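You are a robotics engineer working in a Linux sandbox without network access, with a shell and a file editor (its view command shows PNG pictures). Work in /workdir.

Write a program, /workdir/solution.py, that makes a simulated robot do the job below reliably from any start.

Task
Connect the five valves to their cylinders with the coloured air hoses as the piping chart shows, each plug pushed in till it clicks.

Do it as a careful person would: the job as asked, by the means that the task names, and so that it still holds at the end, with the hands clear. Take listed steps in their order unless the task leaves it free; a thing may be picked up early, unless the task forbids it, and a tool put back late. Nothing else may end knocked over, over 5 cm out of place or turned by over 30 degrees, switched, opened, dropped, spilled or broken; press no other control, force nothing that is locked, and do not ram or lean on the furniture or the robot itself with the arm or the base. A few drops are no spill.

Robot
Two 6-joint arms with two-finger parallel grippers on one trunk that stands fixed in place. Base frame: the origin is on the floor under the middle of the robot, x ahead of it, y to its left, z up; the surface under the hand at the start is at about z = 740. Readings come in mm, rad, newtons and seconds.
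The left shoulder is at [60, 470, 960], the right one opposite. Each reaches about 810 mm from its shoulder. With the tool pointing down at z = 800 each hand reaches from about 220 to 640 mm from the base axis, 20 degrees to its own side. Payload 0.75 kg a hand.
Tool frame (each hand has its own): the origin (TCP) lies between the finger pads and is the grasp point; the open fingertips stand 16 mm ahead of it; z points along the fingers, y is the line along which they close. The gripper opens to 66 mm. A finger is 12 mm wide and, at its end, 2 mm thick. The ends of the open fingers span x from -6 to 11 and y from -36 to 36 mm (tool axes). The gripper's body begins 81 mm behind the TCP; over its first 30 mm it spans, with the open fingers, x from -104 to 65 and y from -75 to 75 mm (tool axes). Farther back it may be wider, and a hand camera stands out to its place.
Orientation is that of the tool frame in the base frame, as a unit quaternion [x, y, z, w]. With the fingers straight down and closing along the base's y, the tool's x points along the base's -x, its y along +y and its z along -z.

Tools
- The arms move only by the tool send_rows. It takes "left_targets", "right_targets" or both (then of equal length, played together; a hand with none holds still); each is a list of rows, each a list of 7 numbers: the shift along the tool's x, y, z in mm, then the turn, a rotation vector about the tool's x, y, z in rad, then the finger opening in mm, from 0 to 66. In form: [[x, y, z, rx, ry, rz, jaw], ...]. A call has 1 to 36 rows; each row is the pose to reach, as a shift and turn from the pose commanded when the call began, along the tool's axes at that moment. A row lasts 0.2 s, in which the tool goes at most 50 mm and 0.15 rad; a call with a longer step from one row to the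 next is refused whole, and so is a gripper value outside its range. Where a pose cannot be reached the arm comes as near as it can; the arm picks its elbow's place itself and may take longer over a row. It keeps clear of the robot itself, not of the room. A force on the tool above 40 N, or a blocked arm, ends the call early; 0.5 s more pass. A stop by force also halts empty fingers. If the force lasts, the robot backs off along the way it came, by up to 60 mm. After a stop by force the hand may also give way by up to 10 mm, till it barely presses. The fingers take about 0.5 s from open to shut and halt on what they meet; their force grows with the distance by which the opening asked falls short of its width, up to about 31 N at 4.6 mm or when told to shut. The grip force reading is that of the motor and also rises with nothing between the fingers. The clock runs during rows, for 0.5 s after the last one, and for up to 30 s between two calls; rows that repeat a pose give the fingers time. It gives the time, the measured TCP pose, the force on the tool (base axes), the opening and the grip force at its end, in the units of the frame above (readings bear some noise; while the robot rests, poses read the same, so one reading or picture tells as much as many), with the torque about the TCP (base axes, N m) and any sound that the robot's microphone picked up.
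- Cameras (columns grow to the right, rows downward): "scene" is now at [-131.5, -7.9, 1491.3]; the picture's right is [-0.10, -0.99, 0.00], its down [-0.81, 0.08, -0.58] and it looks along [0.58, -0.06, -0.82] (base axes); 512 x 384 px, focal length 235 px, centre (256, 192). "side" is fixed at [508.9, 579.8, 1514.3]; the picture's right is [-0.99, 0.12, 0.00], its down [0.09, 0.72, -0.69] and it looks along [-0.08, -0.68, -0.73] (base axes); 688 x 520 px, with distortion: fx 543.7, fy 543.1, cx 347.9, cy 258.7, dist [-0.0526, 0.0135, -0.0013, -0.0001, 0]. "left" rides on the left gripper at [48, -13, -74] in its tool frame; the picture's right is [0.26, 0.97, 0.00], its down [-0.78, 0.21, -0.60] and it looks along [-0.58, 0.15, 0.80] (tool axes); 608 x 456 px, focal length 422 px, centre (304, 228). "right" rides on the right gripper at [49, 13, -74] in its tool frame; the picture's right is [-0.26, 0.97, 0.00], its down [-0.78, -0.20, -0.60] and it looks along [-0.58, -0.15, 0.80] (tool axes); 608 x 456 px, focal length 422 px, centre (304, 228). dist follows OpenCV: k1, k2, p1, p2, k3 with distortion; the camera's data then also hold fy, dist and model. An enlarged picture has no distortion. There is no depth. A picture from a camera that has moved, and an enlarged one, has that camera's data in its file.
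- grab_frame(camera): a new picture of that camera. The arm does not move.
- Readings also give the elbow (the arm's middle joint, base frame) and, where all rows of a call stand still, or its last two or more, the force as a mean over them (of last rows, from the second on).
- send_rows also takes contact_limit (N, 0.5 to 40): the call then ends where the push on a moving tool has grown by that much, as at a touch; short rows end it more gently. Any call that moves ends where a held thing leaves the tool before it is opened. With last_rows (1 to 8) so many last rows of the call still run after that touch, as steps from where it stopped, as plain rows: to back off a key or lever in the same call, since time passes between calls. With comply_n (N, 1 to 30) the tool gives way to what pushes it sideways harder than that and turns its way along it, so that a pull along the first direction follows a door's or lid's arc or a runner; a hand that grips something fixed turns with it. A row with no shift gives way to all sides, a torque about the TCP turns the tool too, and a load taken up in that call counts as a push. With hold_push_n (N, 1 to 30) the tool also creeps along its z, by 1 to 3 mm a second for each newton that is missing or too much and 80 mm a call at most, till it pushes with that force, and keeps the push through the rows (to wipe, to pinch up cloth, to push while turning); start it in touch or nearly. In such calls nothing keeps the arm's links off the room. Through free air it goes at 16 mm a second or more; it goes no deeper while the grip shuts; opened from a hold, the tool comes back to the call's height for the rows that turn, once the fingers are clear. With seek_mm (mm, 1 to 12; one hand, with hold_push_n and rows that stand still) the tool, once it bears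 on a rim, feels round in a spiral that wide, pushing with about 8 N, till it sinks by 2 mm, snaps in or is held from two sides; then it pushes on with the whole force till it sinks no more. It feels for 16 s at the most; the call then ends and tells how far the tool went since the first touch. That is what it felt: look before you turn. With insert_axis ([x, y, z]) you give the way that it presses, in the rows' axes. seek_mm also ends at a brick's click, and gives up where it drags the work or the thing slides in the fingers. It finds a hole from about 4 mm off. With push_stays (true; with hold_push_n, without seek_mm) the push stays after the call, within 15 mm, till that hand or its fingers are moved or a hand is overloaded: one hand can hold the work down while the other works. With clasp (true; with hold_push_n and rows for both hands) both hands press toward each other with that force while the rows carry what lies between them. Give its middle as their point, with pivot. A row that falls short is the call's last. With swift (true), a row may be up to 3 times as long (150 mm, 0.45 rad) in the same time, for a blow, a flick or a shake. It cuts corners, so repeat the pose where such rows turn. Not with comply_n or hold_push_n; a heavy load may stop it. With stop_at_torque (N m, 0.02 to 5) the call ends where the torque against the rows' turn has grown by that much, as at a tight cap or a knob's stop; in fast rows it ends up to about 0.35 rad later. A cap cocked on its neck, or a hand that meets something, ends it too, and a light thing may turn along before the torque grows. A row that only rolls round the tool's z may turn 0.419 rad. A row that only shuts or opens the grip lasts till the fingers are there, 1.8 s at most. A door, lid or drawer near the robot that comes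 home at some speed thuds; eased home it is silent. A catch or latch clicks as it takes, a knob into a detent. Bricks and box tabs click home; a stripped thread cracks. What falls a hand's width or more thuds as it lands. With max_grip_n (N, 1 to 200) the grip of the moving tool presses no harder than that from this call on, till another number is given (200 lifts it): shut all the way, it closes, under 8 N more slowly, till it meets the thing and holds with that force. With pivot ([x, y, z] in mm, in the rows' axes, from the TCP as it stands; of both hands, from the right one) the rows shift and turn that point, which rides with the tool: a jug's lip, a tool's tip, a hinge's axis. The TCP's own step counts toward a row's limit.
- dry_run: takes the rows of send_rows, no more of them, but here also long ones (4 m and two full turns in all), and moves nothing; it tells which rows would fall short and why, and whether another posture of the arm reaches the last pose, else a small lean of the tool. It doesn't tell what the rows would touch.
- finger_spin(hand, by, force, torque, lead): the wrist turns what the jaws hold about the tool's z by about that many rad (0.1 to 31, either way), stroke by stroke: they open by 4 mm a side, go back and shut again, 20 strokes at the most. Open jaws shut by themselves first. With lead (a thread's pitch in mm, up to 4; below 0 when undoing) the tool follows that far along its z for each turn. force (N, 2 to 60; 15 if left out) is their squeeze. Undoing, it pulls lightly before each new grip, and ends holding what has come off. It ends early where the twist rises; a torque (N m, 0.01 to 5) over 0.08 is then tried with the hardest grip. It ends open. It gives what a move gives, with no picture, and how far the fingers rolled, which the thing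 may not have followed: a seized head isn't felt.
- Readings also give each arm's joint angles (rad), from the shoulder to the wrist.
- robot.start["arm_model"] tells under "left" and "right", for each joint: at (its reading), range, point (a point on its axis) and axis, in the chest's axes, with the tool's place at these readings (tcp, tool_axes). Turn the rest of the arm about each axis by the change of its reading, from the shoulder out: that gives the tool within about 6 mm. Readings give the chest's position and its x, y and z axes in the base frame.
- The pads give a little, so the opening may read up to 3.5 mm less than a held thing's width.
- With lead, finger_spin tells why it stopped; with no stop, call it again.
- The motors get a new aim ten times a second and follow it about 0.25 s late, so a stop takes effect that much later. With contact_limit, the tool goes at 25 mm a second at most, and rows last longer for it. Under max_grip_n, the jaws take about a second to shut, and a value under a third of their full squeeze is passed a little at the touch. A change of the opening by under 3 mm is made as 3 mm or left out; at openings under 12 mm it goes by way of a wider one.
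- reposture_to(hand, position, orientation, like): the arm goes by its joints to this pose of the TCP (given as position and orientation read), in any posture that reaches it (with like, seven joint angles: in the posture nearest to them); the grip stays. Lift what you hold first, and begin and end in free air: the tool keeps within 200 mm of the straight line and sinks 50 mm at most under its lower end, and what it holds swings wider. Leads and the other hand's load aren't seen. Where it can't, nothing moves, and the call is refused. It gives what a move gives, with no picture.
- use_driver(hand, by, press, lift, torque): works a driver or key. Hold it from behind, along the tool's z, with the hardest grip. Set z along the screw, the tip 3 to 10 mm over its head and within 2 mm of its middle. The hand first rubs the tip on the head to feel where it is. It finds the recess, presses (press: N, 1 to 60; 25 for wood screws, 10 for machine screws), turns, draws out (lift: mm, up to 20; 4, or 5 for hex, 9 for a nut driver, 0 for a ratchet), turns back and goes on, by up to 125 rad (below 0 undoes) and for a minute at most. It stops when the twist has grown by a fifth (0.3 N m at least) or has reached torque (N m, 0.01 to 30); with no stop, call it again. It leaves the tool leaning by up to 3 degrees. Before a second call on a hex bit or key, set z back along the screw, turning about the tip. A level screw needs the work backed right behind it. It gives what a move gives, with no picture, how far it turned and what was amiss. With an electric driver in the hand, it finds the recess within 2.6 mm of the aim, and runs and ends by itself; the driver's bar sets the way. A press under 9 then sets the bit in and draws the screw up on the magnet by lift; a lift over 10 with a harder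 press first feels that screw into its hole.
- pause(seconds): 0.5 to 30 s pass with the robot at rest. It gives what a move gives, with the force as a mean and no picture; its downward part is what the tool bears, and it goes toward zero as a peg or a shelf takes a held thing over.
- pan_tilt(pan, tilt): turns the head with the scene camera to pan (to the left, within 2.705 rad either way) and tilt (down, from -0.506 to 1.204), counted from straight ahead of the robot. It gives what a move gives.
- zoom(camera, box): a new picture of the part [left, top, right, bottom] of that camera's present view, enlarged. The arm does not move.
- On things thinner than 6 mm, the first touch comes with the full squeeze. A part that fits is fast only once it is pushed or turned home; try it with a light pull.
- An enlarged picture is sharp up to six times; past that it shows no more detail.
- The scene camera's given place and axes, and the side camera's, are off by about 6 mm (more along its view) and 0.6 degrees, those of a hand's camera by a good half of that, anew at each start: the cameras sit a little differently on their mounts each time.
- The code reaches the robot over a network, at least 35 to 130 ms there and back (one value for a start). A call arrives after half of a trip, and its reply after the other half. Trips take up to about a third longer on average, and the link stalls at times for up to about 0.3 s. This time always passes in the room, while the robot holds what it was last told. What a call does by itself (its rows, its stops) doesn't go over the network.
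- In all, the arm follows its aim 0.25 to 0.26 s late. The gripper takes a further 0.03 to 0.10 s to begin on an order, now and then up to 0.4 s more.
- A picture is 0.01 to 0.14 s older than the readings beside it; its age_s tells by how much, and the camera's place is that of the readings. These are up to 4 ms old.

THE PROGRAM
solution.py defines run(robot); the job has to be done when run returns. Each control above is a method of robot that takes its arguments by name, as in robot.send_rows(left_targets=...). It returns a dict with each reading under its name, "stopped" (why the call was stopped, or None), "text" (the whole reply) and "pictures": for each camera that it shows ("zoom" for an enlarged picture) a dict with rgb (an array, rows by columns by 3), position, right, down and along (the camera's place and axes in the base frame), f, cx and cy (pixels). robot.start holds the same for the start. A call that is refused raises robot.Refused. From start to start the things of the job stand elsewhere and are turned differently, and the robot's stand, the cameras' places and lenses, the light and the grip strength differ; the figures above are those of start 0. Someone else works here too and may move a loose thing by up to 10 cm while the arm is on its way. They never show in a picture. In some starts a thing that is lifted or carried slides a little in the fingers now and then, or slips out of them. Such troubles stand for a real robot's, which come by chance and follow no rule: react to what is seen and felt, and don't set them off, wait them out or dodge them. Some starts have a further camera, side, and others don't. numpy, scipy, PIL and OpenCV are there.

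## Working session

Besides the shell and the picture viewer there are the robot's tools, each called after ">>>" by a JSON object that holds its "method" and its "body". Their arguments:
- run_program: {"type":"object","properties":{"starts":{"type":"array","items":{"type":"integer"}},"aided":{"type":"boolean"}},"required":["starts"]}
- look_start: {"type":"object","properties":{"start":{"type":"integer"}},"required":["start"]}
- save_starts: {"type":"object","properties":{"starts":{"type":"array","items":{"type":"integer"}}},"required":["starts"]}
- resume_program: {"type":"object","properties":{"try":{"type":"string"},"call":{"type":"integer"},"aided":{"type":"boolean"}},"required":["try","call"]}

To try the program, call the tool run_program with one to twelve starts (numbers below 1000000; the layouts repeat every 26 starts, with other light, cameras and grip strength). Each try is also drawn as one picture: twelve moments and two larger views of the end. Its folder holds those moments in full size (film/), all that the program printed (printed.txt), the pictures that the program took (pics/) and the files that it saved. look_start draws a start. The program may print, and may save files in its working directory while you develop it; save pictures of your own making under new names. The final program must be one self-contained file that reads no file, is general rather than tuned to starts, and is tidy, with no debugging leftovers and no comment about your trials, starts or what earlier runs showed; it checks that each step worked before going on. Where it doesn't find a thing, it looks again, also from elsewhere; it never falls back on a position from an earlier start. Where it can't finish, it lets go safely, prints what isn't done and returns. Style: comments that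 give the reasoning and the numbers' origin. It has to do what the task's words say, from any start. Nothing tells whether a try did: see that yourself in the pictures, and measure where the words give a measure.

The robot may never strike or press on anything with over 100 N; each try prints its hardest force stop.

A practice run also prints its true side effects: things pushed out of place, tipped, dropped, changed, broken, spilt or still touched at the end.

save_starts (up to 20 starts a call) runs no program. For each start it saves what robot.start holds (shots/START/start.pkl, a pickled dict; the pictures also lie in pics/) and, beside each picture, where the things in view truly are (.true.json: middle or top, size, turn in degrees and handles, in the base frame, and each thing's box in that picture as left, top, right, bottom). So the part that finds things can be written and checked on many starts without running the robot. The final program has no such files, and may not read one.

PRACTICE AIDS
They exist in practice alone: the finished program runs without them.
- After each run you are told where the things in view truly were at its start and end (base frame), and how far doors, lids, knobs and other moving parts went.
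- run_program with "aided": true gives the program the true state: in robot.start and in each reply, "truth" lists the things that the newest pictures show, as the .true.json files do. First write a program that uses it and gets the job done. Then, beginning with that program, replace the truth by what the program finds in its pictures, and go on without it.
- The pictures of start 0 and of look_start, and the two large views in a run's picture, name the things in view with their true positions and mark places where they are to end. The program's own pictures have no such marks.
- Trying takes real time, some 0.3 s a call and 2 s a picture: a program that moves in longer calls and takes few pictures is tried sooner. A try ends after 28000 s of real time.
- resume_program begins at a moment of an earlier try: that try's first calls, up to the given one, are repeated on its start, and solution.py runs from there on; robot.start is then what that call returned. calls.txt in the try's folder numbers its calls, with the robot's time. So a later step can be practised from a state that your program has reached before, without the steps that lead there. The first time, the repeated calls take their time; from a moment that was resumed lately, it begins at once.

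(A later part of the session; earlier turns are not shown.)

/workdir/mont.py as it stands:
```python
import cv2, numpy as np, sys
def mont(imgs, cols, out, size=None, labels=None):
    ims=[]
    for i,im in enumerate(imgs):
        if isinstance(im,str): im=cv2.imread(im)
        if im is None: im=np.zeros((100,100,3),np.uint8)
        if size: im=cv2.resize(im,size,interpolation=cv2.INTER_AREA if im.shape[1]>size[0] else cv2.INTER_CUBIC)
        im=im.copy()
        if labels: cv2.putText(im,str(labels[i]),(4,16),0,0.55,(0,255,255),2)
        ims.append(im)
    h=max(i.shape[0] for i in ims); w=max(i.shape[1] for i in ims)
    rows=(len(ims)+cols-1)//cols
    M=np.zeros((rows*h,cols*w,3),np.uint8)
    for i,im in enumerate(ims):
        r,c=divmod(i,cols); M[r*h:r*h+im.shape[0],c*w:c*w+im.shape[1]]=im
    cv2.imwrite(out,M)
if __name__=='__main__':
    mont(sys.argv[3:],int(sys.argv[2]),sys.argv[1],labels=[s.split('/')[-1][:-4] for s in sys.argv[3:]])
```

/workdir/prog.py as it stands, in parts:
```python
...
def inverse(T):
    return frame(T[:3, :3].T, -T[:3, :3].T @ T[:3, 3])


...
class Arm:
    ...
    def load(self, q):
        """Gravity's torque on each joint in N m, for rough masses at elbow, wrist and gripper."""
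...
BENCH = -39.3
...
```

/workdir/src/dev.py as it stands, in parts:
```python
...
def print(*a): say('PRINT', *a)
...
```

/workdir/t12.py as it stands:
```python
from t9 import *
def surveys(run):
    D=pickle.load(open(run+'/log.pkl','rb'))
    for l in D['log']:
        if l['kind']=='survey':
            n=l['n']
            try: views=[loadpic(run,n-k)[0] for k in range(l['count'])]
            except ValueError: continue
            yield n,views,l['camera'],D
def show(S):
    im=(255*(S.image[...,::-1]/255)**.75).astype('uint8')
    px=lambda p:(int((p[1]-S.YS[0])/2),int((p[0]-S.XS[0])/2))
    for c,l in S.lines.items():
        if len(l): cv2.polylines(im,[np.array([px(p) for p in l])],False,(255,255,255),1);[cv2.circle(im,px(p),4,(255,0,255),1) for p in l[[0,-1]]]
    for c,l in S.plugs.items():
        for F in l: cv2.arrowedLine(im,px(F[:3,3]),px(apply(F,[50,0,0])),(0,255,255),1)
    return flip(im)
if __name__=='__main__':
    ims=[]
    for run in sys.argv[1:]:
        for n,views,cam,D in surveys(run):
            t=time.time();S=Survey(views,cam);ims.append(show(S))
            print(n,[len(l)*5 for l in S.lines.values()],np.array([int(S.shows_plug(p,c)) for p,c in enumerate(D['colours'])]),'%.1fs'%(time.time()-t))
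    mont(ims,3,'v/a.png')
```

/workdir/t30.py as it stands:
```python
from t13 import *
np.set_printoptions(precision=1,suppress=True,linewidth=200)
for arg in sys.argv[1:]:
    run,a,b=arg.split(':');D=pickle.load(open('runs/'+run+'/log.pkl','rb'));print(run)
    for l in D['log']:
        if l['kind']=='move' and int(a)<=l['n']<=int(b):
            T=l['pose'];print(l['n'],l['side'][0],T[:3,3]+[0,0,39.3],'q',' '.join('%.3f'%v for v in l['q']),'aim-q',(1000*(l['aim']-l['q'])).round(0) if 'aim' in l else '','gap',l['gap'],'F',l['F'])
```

View /workdir/v/a.png

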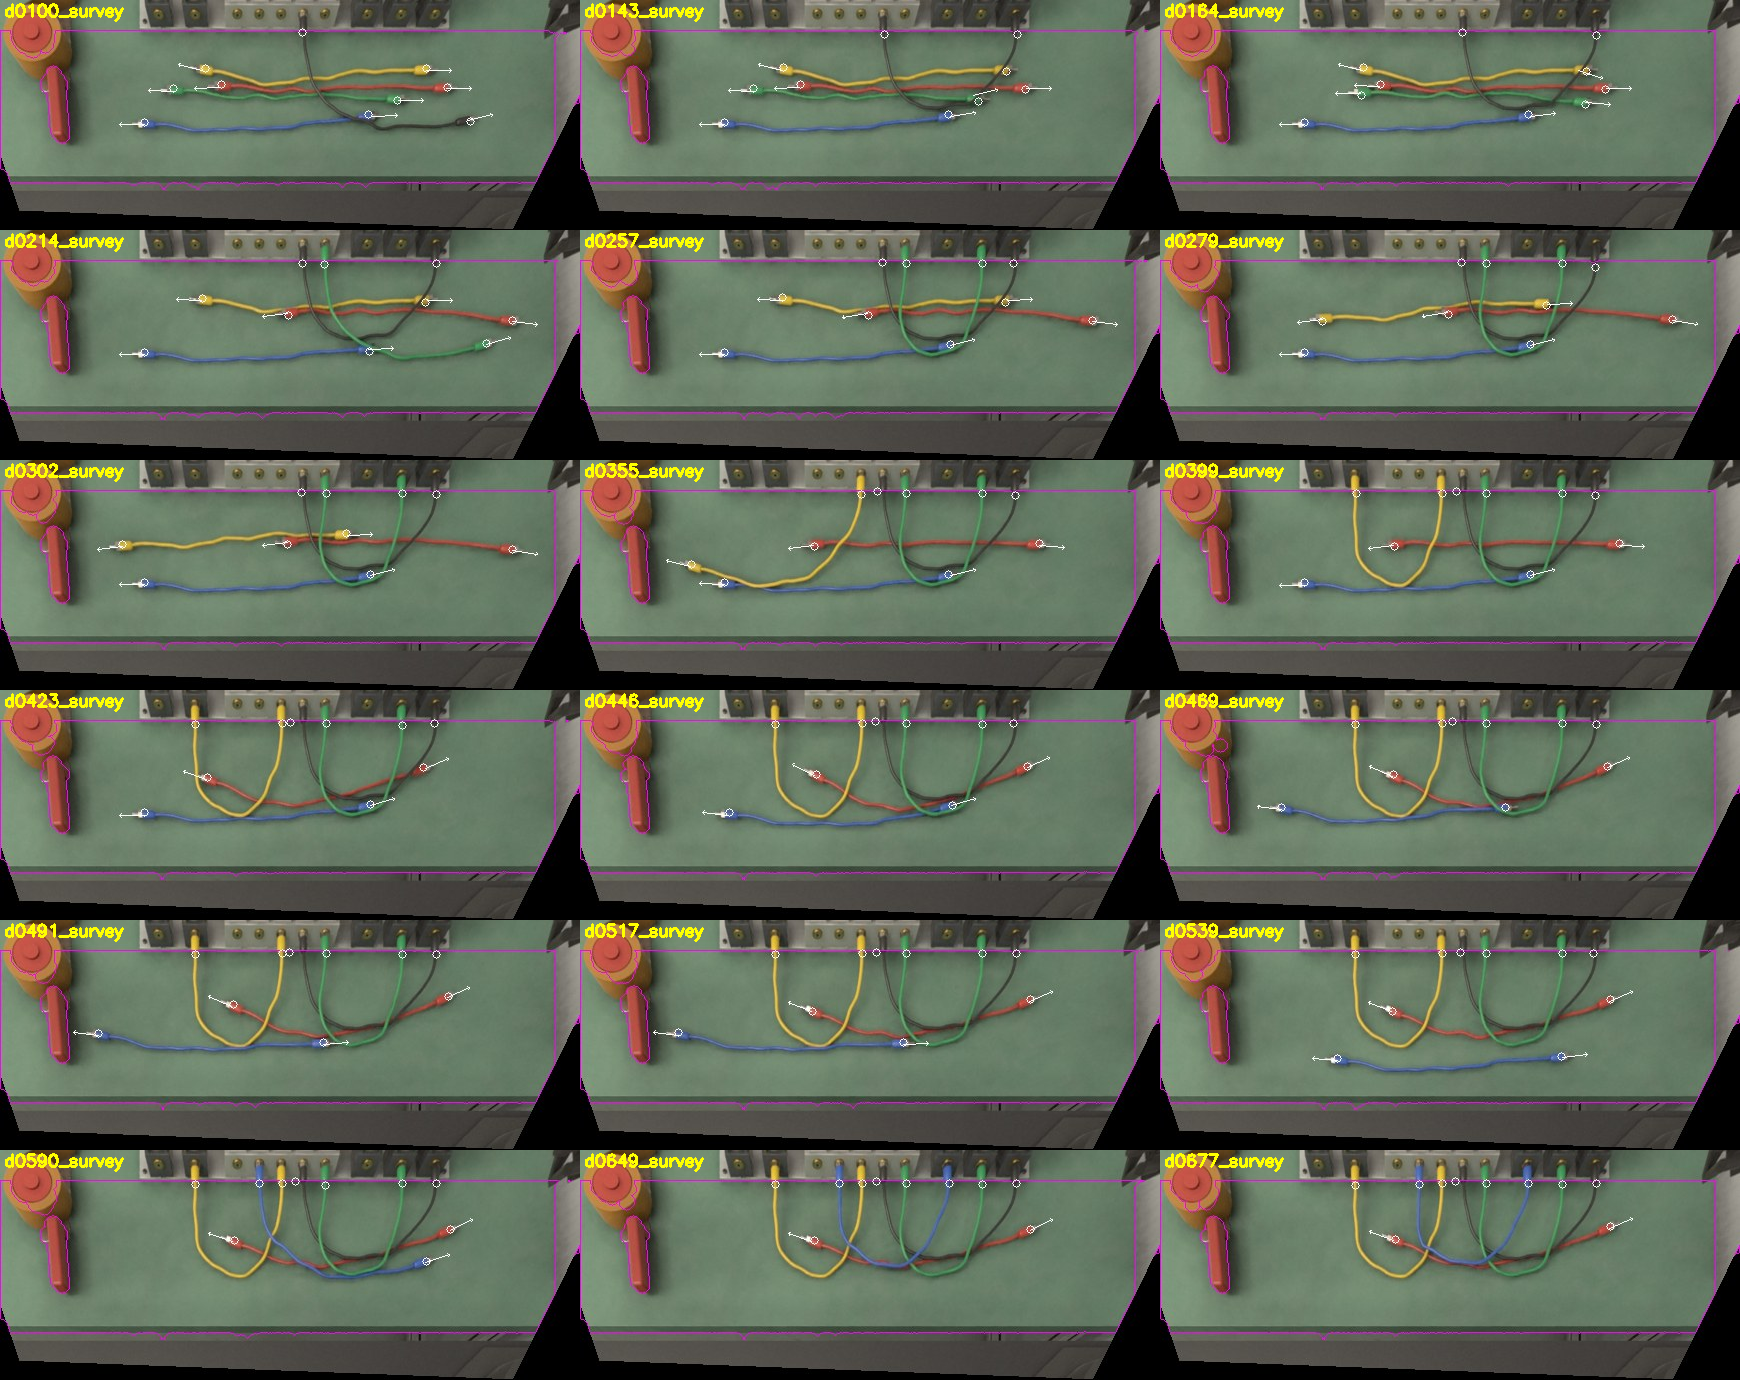

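View /workdir/v/b.png

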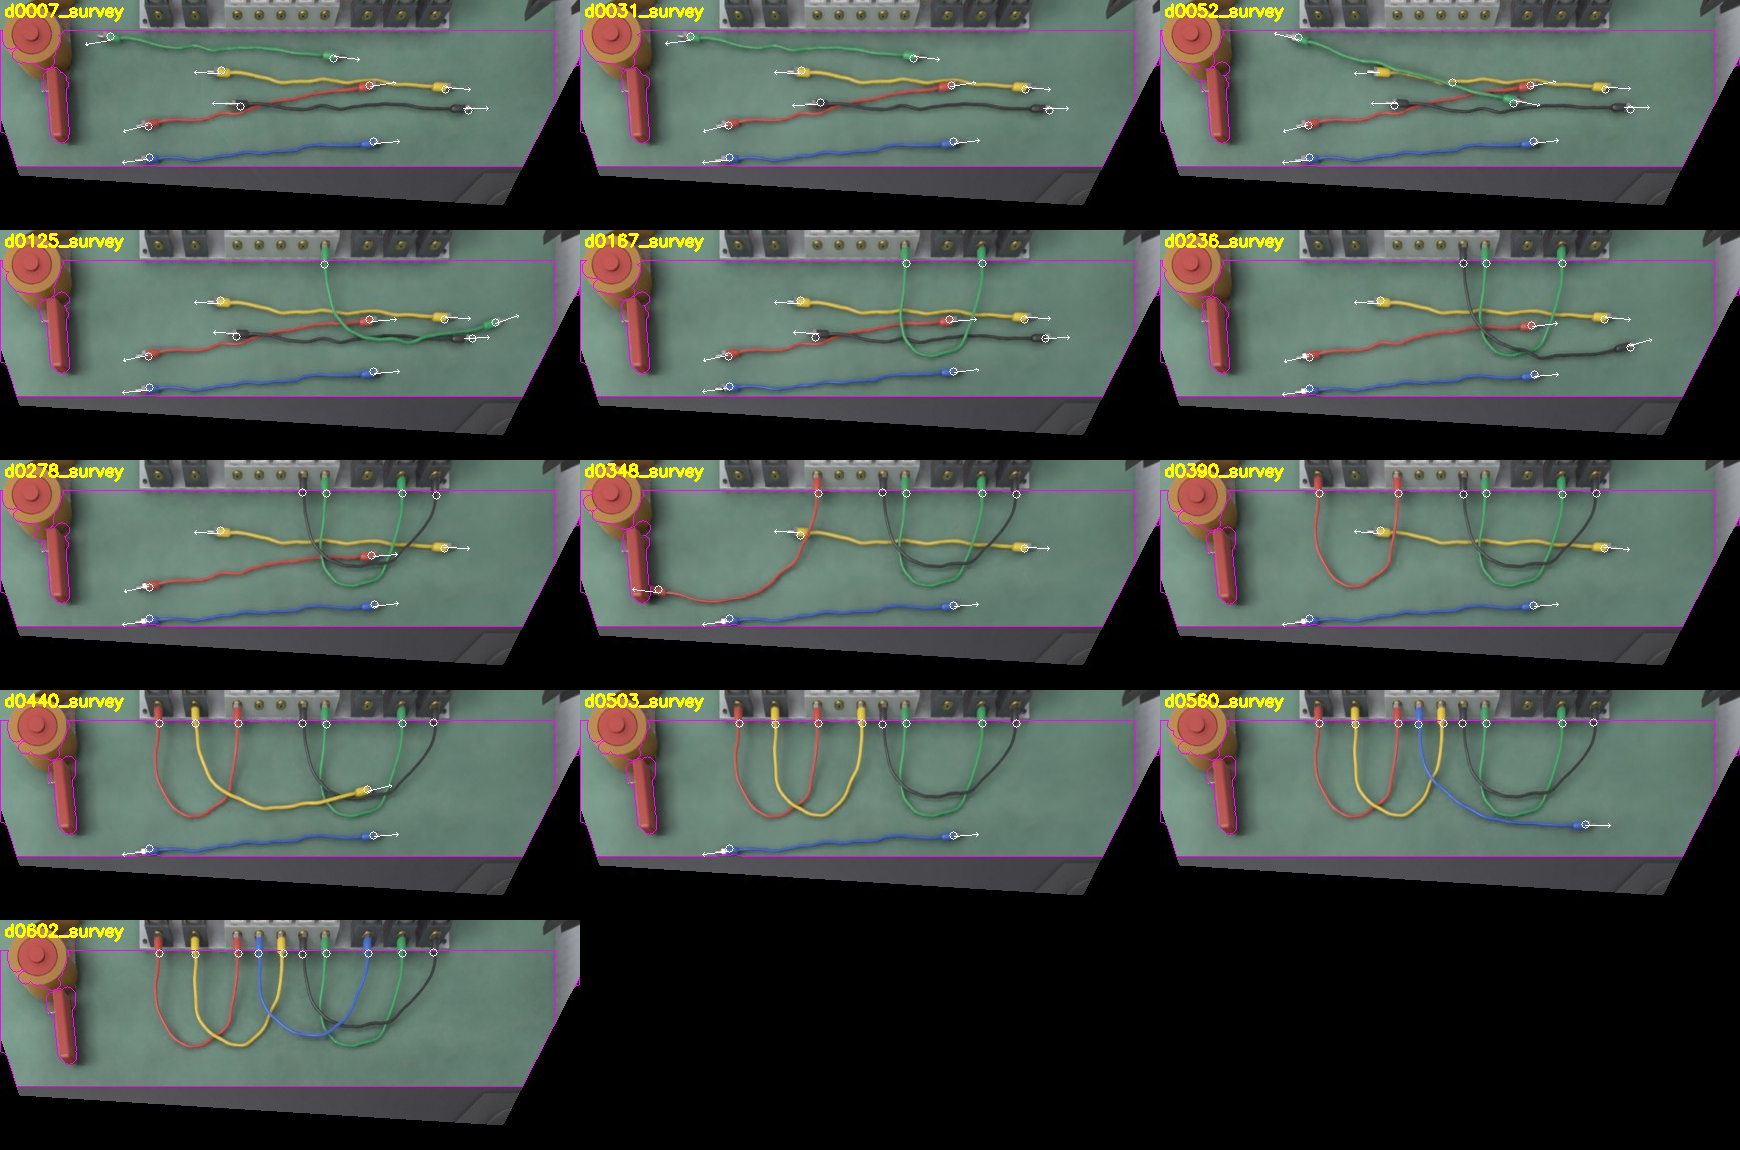

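```bash
cd /workdir; ls runs/035_start142 | grep -v jpg; ls runs/035_start142/film | head -20; grep -h "TAKE left red LANE 1" runs/03[0-5]*/dev.txt runs/028*/dev.txt | awk '{print $8,$9,$10,$11,$12,$13}' | tr -d '[]' | sort -k2 -n | tail -50 | cut -c1-40 | column -c 200; awk -F'[][ ]' '$2>=278 && $2<=362' runs/035_start142/dev.txt | grep -v "     tip" | cut -c1-160; python3 t30.py 035_start142:348:365
```

```text
calls.txt
dev.txt
film
film.png
log.pkl
pics
printed.txt
solution.py
00_0s.png
01_36s.png
02_64s.png
03_112s.png
04_150s.png
05_214s.png
06_276s.png
07_388s.png
08_479s.png
09_660s.png
10_771s.png
11_896s.png
[278 415s] TAKE left red VALVE A [-192.9  262.8  -31.3] yaw 102 pitch 0.0 lean 40 roll 0   crowd 0.00 cost 192
[280 428s]     search share 0.92 x [ 0.5 -0.3 -0.4] [-21.8  -1.   -2.2]
[280 428s]  spot [-192.7  263.3  -31.7] yaw 100 pitch 1.0 moved [ 0.2  0.5 -0.4]
[282 430s]     search share 0.97 x [-0.6 -0.2  0. ] [-21.6   0.2   0.3]
[282 430s]  spot [-192.4  262.7  -31.7] yaw 100 pitch 0.9 moved [ 0.3 -0.6  0. ]
[293 442s]  took gap 13.5 held [5.1 0.  9.8] lean 39.7 skew 0.0
[293 442s] PLUG red VALVE A 0.0 far [-130.   354.   -31.3]
[294 442s]     search share 0.98 x [-1.   0.2  1. ] [-21.5   0.3   0.7]
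[294 442s]  felt held [5.2 0.1 8.3] lean 40.0 skew 0.7 share 0.98
[295 446s]   carried [-184.   459.1  112.9] err [1.  0.6 2.2] F [ 5.7 -5.4 -2.3]
[296 451s]   carried [-160.5  389.7  450.4] err [ 1.5  3.  -0.3] F [-4.   6.  -8.5]
[297 455s]   carried [-91.2 331.  450.3] err [-1.1 -2.9 -0.3] F [-1.2 -1.  -1. ]
[298 461s]   carried [-113.8  233.3  451.1] err [-0.7 -0.7  0.4] F [ -8.7   4.6 -10.4]
[300 466s]   carried [-113.2  232.7  375.6] err [-0.  -1.2 -0.1] F [ 9.1 -4.3  4.6]
[301 470s]   carried [-91.6  24.1 232.2] err [-0.6  0.1  3.5] F [-8.9 12.  -5. ]
[302 474s]   carried [-80.1  24.4 117.3] err [-0.1  0.5  0.6] F [ 1.4 -3.6  2.2]
[303 478s]   carried [-86.8  84.5  -0.7] err [-2.2  0.3 -2.7] F [-0.6  0.7  3.2]
[304 478s]   align tip [-63.9   0.7  -1. ] dir -0.1 -0.3 held [5.4 0.1 8.4] lean 39.9 skew 0.6 share 0.89 rack True fix [-0.4 -0.   0. ] [ 0.1 -0.   0.1]
[309 482s]   align tip [-17.4  -1.4   0.1] dir -0.6 0.0 held [5.3 0.1 8.4] lean 39.8 skew 0.5 share 0.92 rack True fix [-0.5 -0.1 -0.1] [-0.  -0.1  0.2]
[312 484s]   align tip [-8.6 -0.7 -0.2] dir -0.7 -0.1 held [5.3 0.1 8.4] lean 39.9 skew 0.4 share 0.89 rack True fix [-0.7 -0.3 -0.4] [-0.  -0.1  0.2]
[315 487s]   touch [ 0.4 -1.3 -0.3]
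[317 490s]   push False f 5.0 depth 0.7 lag0 -40
[322 495s]     search share 0.85 x [-0.6  0.   0.2] [-21.3  -0.1   0.2]
[322 495s]   align tip [-63.1  -0.7   2.2] dir -0.3 0.3 held [5.4 0.1 8.4] lean 39.7 skew 0.4 share 0.85 rack True fix [-0.4  0.   0.1] [ 0.  -0.1  0.2]
[327 499s]   align tip [-19.   -1.5  -0.2] dir -0.4 0.1 held [5.4 0.1 8.4] lean 39.8 skew 0.3 share 0.87 rack True fix [-0.7 -0.2 -0.1] [-0.  -0.1  0.2]
[330 501s]   align tip [-8.4 -0.4 -0.3] dir -0.4 0.1 held [5.3 0.1 8.4] lean 39.8 skew 0.2 share 0.80 rack True fix [-0.5 -0.1 -0.4] [-0.  -0.1  0.2]
[333 505s]   touch [ 1.  -0.3  0.1]
[340 513s] heard: snap
[340 513s]   push True f 14.0 depth 14.0 lag0 -97
[344 518s] SEATED
[348 523s] TAKE left red LANE 1 [-204.2  405.   -31.3] yaw 84 pitch 0.0 lean 40 roll 0   crowd 0.00 cost -185
[350 536s]     search share 0.86 x [ 0.8 -1.3  1. ] [14.  -0.1 -4.3]
[350 536s]  spot [-202.8  405.7  -30.3] yaw 80 pitch 0.1 moved [1.4 0.7 1. ]
[352 538s]     search share 0.91 x [ 0.4 -0.5 -0.8] [13.6 -0.1 -0. ]
[352 538s]  spot [-202.3  406.   -31.2] yaw 80 pitch 0.2 moved [ 0.6  0.4 -0.8]
[361 548s]  took gap 13.5 held [3.8 0.  8.8] lean 40.9 skew -0.0
[361 548s] PLUG red LANE 1 0.0 far None
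[362 548s]     search share 0.79 x [-0.8 -0.   0.2] [15.  -0.4  0.4]
[362 548s]  felt held [ 4.3 -0.1  8.2] lean 40.4 skew 0.4 share 0.79
035_start142
349 l [-214.5  335.4   74.6] q 1.014 0.513 1.898 -0.358 1.370 2.789 aim-q [ -2.   5. -15.  -3.  -4.  -5.] gap 40.3 F [-2.9, 3.8, 2.7]
351 l [-205.9  382.    40.2] q 0.946 0.521 2.070 -0.475 1.164 2.796 aim-q [-3. -7.  6. -4. -1. -1.] gap 27.4 F [0.9, -2.7, 2.9]
353 l [-204.5  395.3   30.1] q 0.922 0.538 2.102 -0.503 1.122 2.806 aim-q [-2. -6.  0. -4. -1.  4.] gap 27.4 F [1.4, -2.5, 3.5]
354 l [-205.1  396.9   24.1] q 0.920 0.556 2.103 -0.508 1.110 2.815 aim-q [-1. -7. -4. -2. -1.  1.] gap 27.4 F [-0.4, -0.3, 2.6]
355 l [-206.5  398.5   20. ] q 0.920 0.570 2.103 -0.508 1.105 2.819 aim-q [  1.  -5. -15.  -3.  -0.   1.] gap 27.4 F [-4.0, 3.9, 4.1]
356 l [-204.   395.6   17.4] q 0.920 0.585 2.086 -0.508 1.108 2.819 aim-q [  2.  -7. -16.  -1.   2.  -2.] gap 27.1 F [-4.6, 6.4, 6.5]
357 l [-204.   395.5   17.3] q 0.921 0.587 2.083 -0.508 1.112 2.820 aim-q [  3.  -5. -16.  -0.  -3.  -2.] gap 26.7 F [-6.3, 6.3, 8.9]
358 l [-204.1  395.5   17.4] q 0.920 0.587 2.083 -0.506 1.112 2.820 aim-q [  3. -10. -15.  -1.   1.  -4.] gap 27.1 F [-3.2, 5.5, 4.1]
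359 l [-203.7  395.2   17.3] q 0.920 0.588 2.082 -0.508 1.112 2.822 aim-q [  3. -11. -14.   1.   1.  -6.] gap 13.5 F [-2.3, 0.9, 3.0]
360 l [-209.1  371.5   20.7] q 0.969 0.608 2.010 -0.456 1.175 2.817 aim-q [  8.  -8. -15.   2.   9.  -8.] gap 13.5 F [-3.5, 6.1, 1.8]
361 l [-209.2  370.2   64.8] q 0.973 0.485 2.021 -0.436 1.276 2.761 aim-q [ -3. -28.   4.   3.   5.  -6.] gap 13.5 F [4.4, -5.6, -5.5]
363 l [-95.9 233.2  52.3] q 0.970 0.526 1.992 -1.260 0.623 2.175 aim-q [ -7.  -1.   2. -15.  -5.  10.] gap 13.5 F [0.8, -2.4, 1.7]
365 l [-78.  236.5  46.9] q 0.927 0.557 1.954 -1.271 0.604 2.149 aim-q [  0.  -8. -14.  -7.  -0.  -1.] gap 13.5 F [-4.6, 4.2, 2.6]bash: column: command not found
```

```bash
cd /workdir; grep -h "TAKE left red LANE 1" runs/03[0-5]*/dev.txt runs/028*/dev.txt | grep -v BARE | sed 's/.*LANE 1 \[ *//; s/ *-31.3\]//' | awk '{printf "(%d %d %d) ", $1,$2,$4}'; echo; python3 mont.py v/a.png 3 runs/035_start142/d0350_spot.jpg runs/035_start142/d0352_spot.jpg runs/035_start142/d0362_took.jpg; cat runs/035_start142/printed.txt | cut -c1-200; python3 - <<'E'
import json,glob
d=json.load(open(glob.glob('/workdir/shots/7/pics/*scene*.true.json')[0]))
for t in (d if isinstance(d,list) else d.get('things',d)):
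    if 'tape' in str(t): print(t)
E
```

```text
(-176 407 71) (-204 405 81) (-192 398 75) (-203 403 78) (-206 407 82) (-192 406 72) (-196 407 80) (-208 401 83) (-185 405 78) (-168 407 70) (-161 394 66) (-173 384 72) (-209 408 90) (-187 410 75) (-202 405 81) (-194 399 76) (-177 407 72) (-201 403 78) (-188 406 68) (-239 376 87) (-235 405 89) (-121 362 51) (-184 410 71) (-164 407 60) (-161 403 74) (-195 408 81) (-194 405 80) (-14 235 0) (-200 404 78) (-205 405 81) (-196 408 84) (-198 408 82) (-14 235 0) (-204 406 78) (-213 406 87) (-211 406 79) (-182 408 69) (-203 354 76) (-188 404 68) (-201 404 84) (-173 392 71) (-201 405 69) (-209 403 82) (-191 393 76) (-137 132 86) (-192 406 68) (-202 406 78) (-178 401 72) (-199 407 84) (-220 389 86) (-198 408 80) (-210 405 81) (-120 93 70) (-224 406 95) (-162 386 69) (-114 375 55) (-204 405 84) (-188 385 76) (-153 411 67) (-169 409 69) (-186 406 78) (-192 408 76) (-205 406 84) (-170 397 72) (-175 397 76) (-193 408 75) (-192 404 66) (-182 394 75) (-194 403 76) (-178 410 75) (-207 402 84) (-175 409 70) (-199 388 80) (-195 376 77) (-198 407 78) (-187 403 77) (-192 407 75) (-147 387 65) (-191 393 79) (-208 393 82) (-196 407 72) (-179 406 72) 
seated 10 steps 11 cpu 84 real 1297
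```

View /workdir/v/a.png

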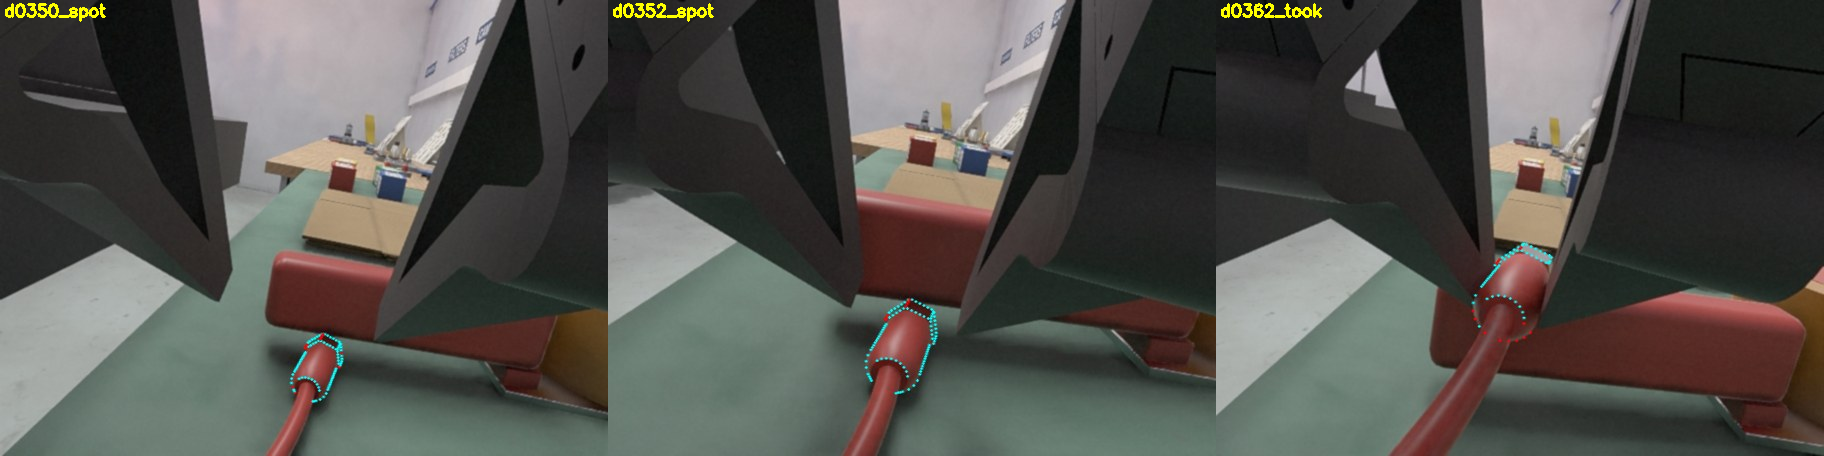

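```bash
cd /workdir; cat > t53.py <<'E'
from t13 import *
import json
np.set_printoptions(precision=1,suppress=True,linewidth=200)
run='runs/035_start142';D=pickle.load(open(run+'/log.pkl','rb'));mount=D['hands'][0]['mount']
for N,pts in ((349,[(268,322),(542,368),(520,392)]),(351,[(1195-608,335),(1168-608,368)]),(361,[(216,362),(1795-1216,403),(1765-1216,428)])):
    l=[l for l in D['log'] if l['kind']=='move' and l['n']==N][0];C=l['pose']@inverse(mount)
    f=[l for l in D['log'] if l['kind']=='plugfit'][-1]['f'];f=[l for l in D['log'] if l['kind']=='plugfit' and l['n']==N+1][0]['f']
    for u,v in pts:
        r=C[:3,:3]@[(u-304)/f,(v-228)/f,1]
        print(N,[(C[:3,3]+r*(BENCH+z-C[2,3])/r[2])[:2] for z in (3,14)])
E
python3 t53.py; grep -n "^ *3[4-9][0-9]\b" runs/035_start142/calls.txt | cut -c1-120 | sed -n '8,14p;45,52p'
```

```text
349 [array([ -370.5, 13266.2]), array([ -353.3, 11866. ])]
349 [array([-6342.7,  9296.2]), array([-5683.5,  8322.8])]
349 [array([ 1029.9, -1742.7]), array([  896.6, -1529.3])]
351 [array([-630.2,  912.9]), array([-562.6,  812.7])]
351 [array([-1879. ,  3011.5]), array([-1611. ,  2574.6])]
361 [array([-329.6, -496.4]), array([-315.2, -402.6])]
361 [array([ 571.1, -887.7]), array([ 476.1, -746.4])]
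361 [array([ 177.8, -366. ]), array([ 130.6, -288. ])]
347:347 522.9 s zoom
348:348 523.0 s zoom
349:349 535.7 s send_rows
350:350 535.8 s grab_frame
351:351 538.0 s send_rows
352:352 538.1 s grab_frame
353:353 539.5 s send_rows
384:384 575.6 s send_rows
385:385 576.8 s send_rows
386:386 578.2 s send_rows
387:387 582.3 s send_rows
388:388 582.4 s zoom
389:389 582.5 s zoom
390:390 582.6 s zoom
391:391 594.5 s send_rows
```

```bash
cd /workdir; sed -i 's/\[(u-304)\/f,(v-228)\/f,1\]/[(304-u)\/f,(228-v)\/f,1]/' t53.py; python3 t53.py
```

```text
349 [array([-231.9,  443.2]), array([-229.6,  421.5])]
349 [array([-85.8, 453.1]), array([-99.2, 430.4])]
349 [array([-108.8,  424.1]), array([-119.7,  404.5])]
351 [array([-76.2, 458. ]), array([-97.4, 430.7])]
351 [array([-108.3,  423.3]), array([-124.4,  401.7])]
361 [array([-235.1,  423. ]), array([-232.1,  405.1])]
361 [array([-84.4, 435.6]), array([-99.7, 416.2])]
361 [array([-108.7,  414.5]), array([-121.1,  397.7])]
```

```bash
cd /workdir; awk -F'[][ ]' '$2>=598 && $2<=640' runs/035_start161/dev.txt | grep -v "     tip" | cut -c1-160;  awk -F'[][ ]' '$2>=180 && $2<=225' runs/035_start165/dev.txt | grep -v "     tip" | cut -c1-160; ls runs/035_start161/d06[0-3]*;  python3 mont.py v/a.png 3 runs/035_start161/d0{549,570,598}_survey.jpg runs/035_start161/d06[0-2]*_{spot,took,survey}.jpg  runs/035_start165/d0{1[5-9],2[0-6]}*_survey.jpg 2>&1 | tail -1
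```

```text
[598 914s] TAKE right yellow LANE 2 [-105.6 -177.4  -31.3] yaw -57 pitch 0.0 lean 40 roll 0   crowd 0.51 cost 251
[600 922s]     search share 0.65 x [-0.3  1.1 -1.4] [-23.8  -0.6   0.7]
[600 922s]  spot [-104.9 -176.5  -32.7] yaw -56 pitch 0.6 moved [ 0.7  0.8 -1.4]
[602 924s]     search share 0.70 x [-1.1  0.6  0.7] [-23.    0.5   0. ]
[602 924s]  spot [-105.1 -175.3  -32. ] yaw -56 pitch 0.1 moved [-0.1  1.3  0.7]
[617 940s]  took gap 13.4 held [ 7.5  0.  11.3] lean 40.8 skew 0.0
[617 940s] PLUG yellow LANE 2 32.0 far [-150.  -175.   -31.3]
[618 940s]     search share 0.31 x [ 1.   0.4 -5.3] [ 5.8 -1.1  0. ]
[618 940s] PRINT Setback with the yellow hose: the plug does not show in the fingers
[619 942s] LAY [-105.1 -175.3  -32. ] yaw -56 pitch 0.1 
[620 944s]   carried [-104.2 -175.7   -3.2] err [ 1.8 -1.9  3. ] F [1.4 1.1 3.1]
[629 954s] TAKE left yellow VALVE C [-126.6  222.1  -31.3] yaw 45 pitch 0.0 lean 40 roll 0   crowd 1.00 cost 277
[631 963s]     search share 0.94 x [-2.8 -0.4 -0.6] [-36.4   0.1  -1.8]
[631 963s]  spot [-128.3  219.8  -31.9] yaw 44 pitch -0.1 moved [-1.7 -2.3 -0.6]
[633 965s]     search share 0.93 x [-0.1 -0.5 -0.2] [22.7  0.3  0.1]
[633 965s]  spot [-128.   219.4  -32.2] yaw 44 pitch -0.5 moved [ 0.3 -0.5 -0.2]
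[182 258s] SEATED
[186 261s] PIN left red [-191.   245.1  -31.3] yaw 97 pitch 0.0 lean 20 roll 0  cost 0
[188 269s]     search share 0.93 x [-0.4 -0.7 -0.5] [21.9 -0.9 -1.6]
[188 269s]  spot [-190.2  244.8  -31.8] yaw 95 pitch 0.9 moved [ 0.8 -0.3 -0.5]
[190 270s]     search share 0.92 x [-0.6 -0.   0.5] [22.  -0.2  0. ]
[190 270s]  spot [-190.1  244.1  -31.3] yaw 95 pitch 1.1 moved [ 0.1 -0.6  0.5]
[197 278s] TAKE right green VALVE E [-141.7 -258.4  -31.3] yaw -102 pitch 0.0 lean 40 roll 0   crowd 0.00 cost 261
[199 284s]     search share 0.85 x [-0.4  2.3 -0.6] [-37.   -1.7  -2.6]
[199 284s]  spot [-139.3 -258.5  -31.9] yaw -105 pitch 1.7 moved [ 2.4 -0.1 -0.6]
[201 285s]     search share 0.95 x [-1.6  0.1  0.7] [22.7  0.6  0.2]
[201 285s]  spot [-138.7 -256.9  -31.3] yaw -104 pitch 1.1 moved [0.5 1.5 0.7]
[213 298s]  took gap 13.3 held [ 3.8  0.  10.6] lean 38.9 skew -0.0
[213 298s] PLUG green VALVE E 0.0 far [-150.  -424.   -31.3]
[214 298s]     search share 0.83 x [-0.  -0.1  0.3] [22.   0.9 -0.4]
[214 298s]  felt held [ 3.6 -0.  10.2] lean 39.8 skew -0.4 share 0.83
[215 302s]   carried [-183.  -453.6  112.2] err [0.2 0.4 1.5] F [ 7.5  5.  -2.8]
[216 307s] heard: thud
[216 307s]   carried [-175.1 -432.8  451. ] err [ 0.1 -2.8  0.4] F [-6.2 -3.6 -8.6]
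[220 321s]   carried [ -90.4 -369.3  451.7] err [-0.4  1.5  1. ] F [-6.  -1.3 -7.9]
[221 326s]   carried [-134.  -304.4  452.2] err [-1.1 -0.4  1.5] F [-6.9  0.7 -8.2]
[223 331s]   carried [-132.6 -305.   375.5] err [ 0.5 -1.  -0.2] F [ 7.9 -0.6  4.1]
[224 336s]   carried [-105.8  -94.3  228.4] err [-0.9 -0.4 -0.4] F [-6.6 -5.7 -2.1]
[225 340s]   carried [-79.3 -52.2 118.2] err [0.6 1.8 1.5] F [-5.7 -7.3  0.7]
runs/035_start161/d0600_spot.jpg
runs/035_start161/d0602_spot.jpg
runs/035_start161/d0629_survey.jpg
runs/035_start161/d0631_spot.jpg
runs/035_start161/d0633_spot.jpg
[ WARN:0@0.014] global loadsave.cpp:275 findDecoder imread_('runs/035_start161/d06[0-2]*_took.jpg'): can't open/read file: check file path/integrity
```

```bash
cd /workdir; cat runs/0[23]*/dev.txt | grep STOPPED | sed 's/^\[[0-9]* [0-9]*s\] //; s/[0-9.]\+/N/g' | cut -c1-170 | sort | uniq -c | sort -rn | head; cat runs/0[23]*/dev.txt | grep heard | sed 's/^\[[0-9]* [0-9]*s\] //' | sort | uniq -c;  grep -h " spot .*moved" runs/0[23]*/dev.txt | python3 -c "
import sys,re
import numpy as np
v=[np.linalg.norm([float(x) for x in l.split('moved')[1].strip(' []\n').split()][:2]) for l in sys.stdin]
print(len(v),np.percentile(v,[50,90,99,100]))"; grep -c "spot NONE" runs/0[23]*/dev.txt | grep -v ":0" | tr '\n' ' '
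```

```text
     61 STOPPED stopped in row N (left hand): the force on the tool passed its limit at N N (the readings are from after the stop); the commanded pose is now the measured one
     59 STOPPED stopped in row N (right hand): the force on the tool passed its limit at N N (the readings are from after the stop); the commanded pose is now the measured one
     10 STOPPED stopped in row N (right hand): the arm was blocked; the commanded pose is now the measured one
      4 STOPPED stopped in row N (left hand): the held thing left the tool; the commanded pose is now the measured one
      2 STOPPED stopped (right hand): the force on the tool passed its limit at N N (the readings are from after the stop); the commanded pose is now the measured one
      1 STOPPED stopped in row N (right hand): the held thing left the tool; the commanded pose is now the measured one
      1 STOPPED stopped in row N (right hand): the arm was blocked (upper arm on something outside); the commanded pose is now the measured one
      1 STOPPED stopped in row N (left hand): the arm was blocked; the commanded pose is now the measured one
      8 heard: pop
      1 heard: pop, thud
   1004 heard: snap
     13 heard: thud
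      3 heard: thud, thud
      3 heard: thud, thud, thud, thud
3696 [ 1.3         3.76164764  9.85277798 24.13565827]
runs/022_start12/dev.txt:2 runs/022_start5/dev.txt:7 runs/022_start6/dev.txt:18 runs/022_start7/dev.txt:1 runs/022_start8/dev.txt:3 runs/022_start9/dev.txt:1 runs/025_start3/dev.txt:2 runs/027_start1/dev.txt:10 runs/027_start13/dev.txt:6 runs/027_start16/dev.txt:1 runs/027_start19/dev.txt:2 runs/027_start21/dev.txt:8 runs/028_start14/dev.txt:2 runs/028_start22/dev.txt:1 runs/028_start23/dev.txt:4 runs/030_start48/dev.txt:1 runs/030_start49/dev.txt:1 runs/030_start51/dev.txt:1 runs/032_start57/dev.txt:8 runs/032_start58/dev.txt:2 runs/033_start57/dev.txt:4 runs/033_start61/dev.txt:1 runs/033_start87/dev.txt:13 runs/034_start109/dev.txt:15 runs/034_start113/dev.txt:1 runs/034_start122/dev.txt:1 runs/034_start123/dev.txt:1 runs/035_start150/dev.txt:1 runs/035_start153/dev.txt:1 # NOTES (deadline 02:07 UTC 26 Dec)
```

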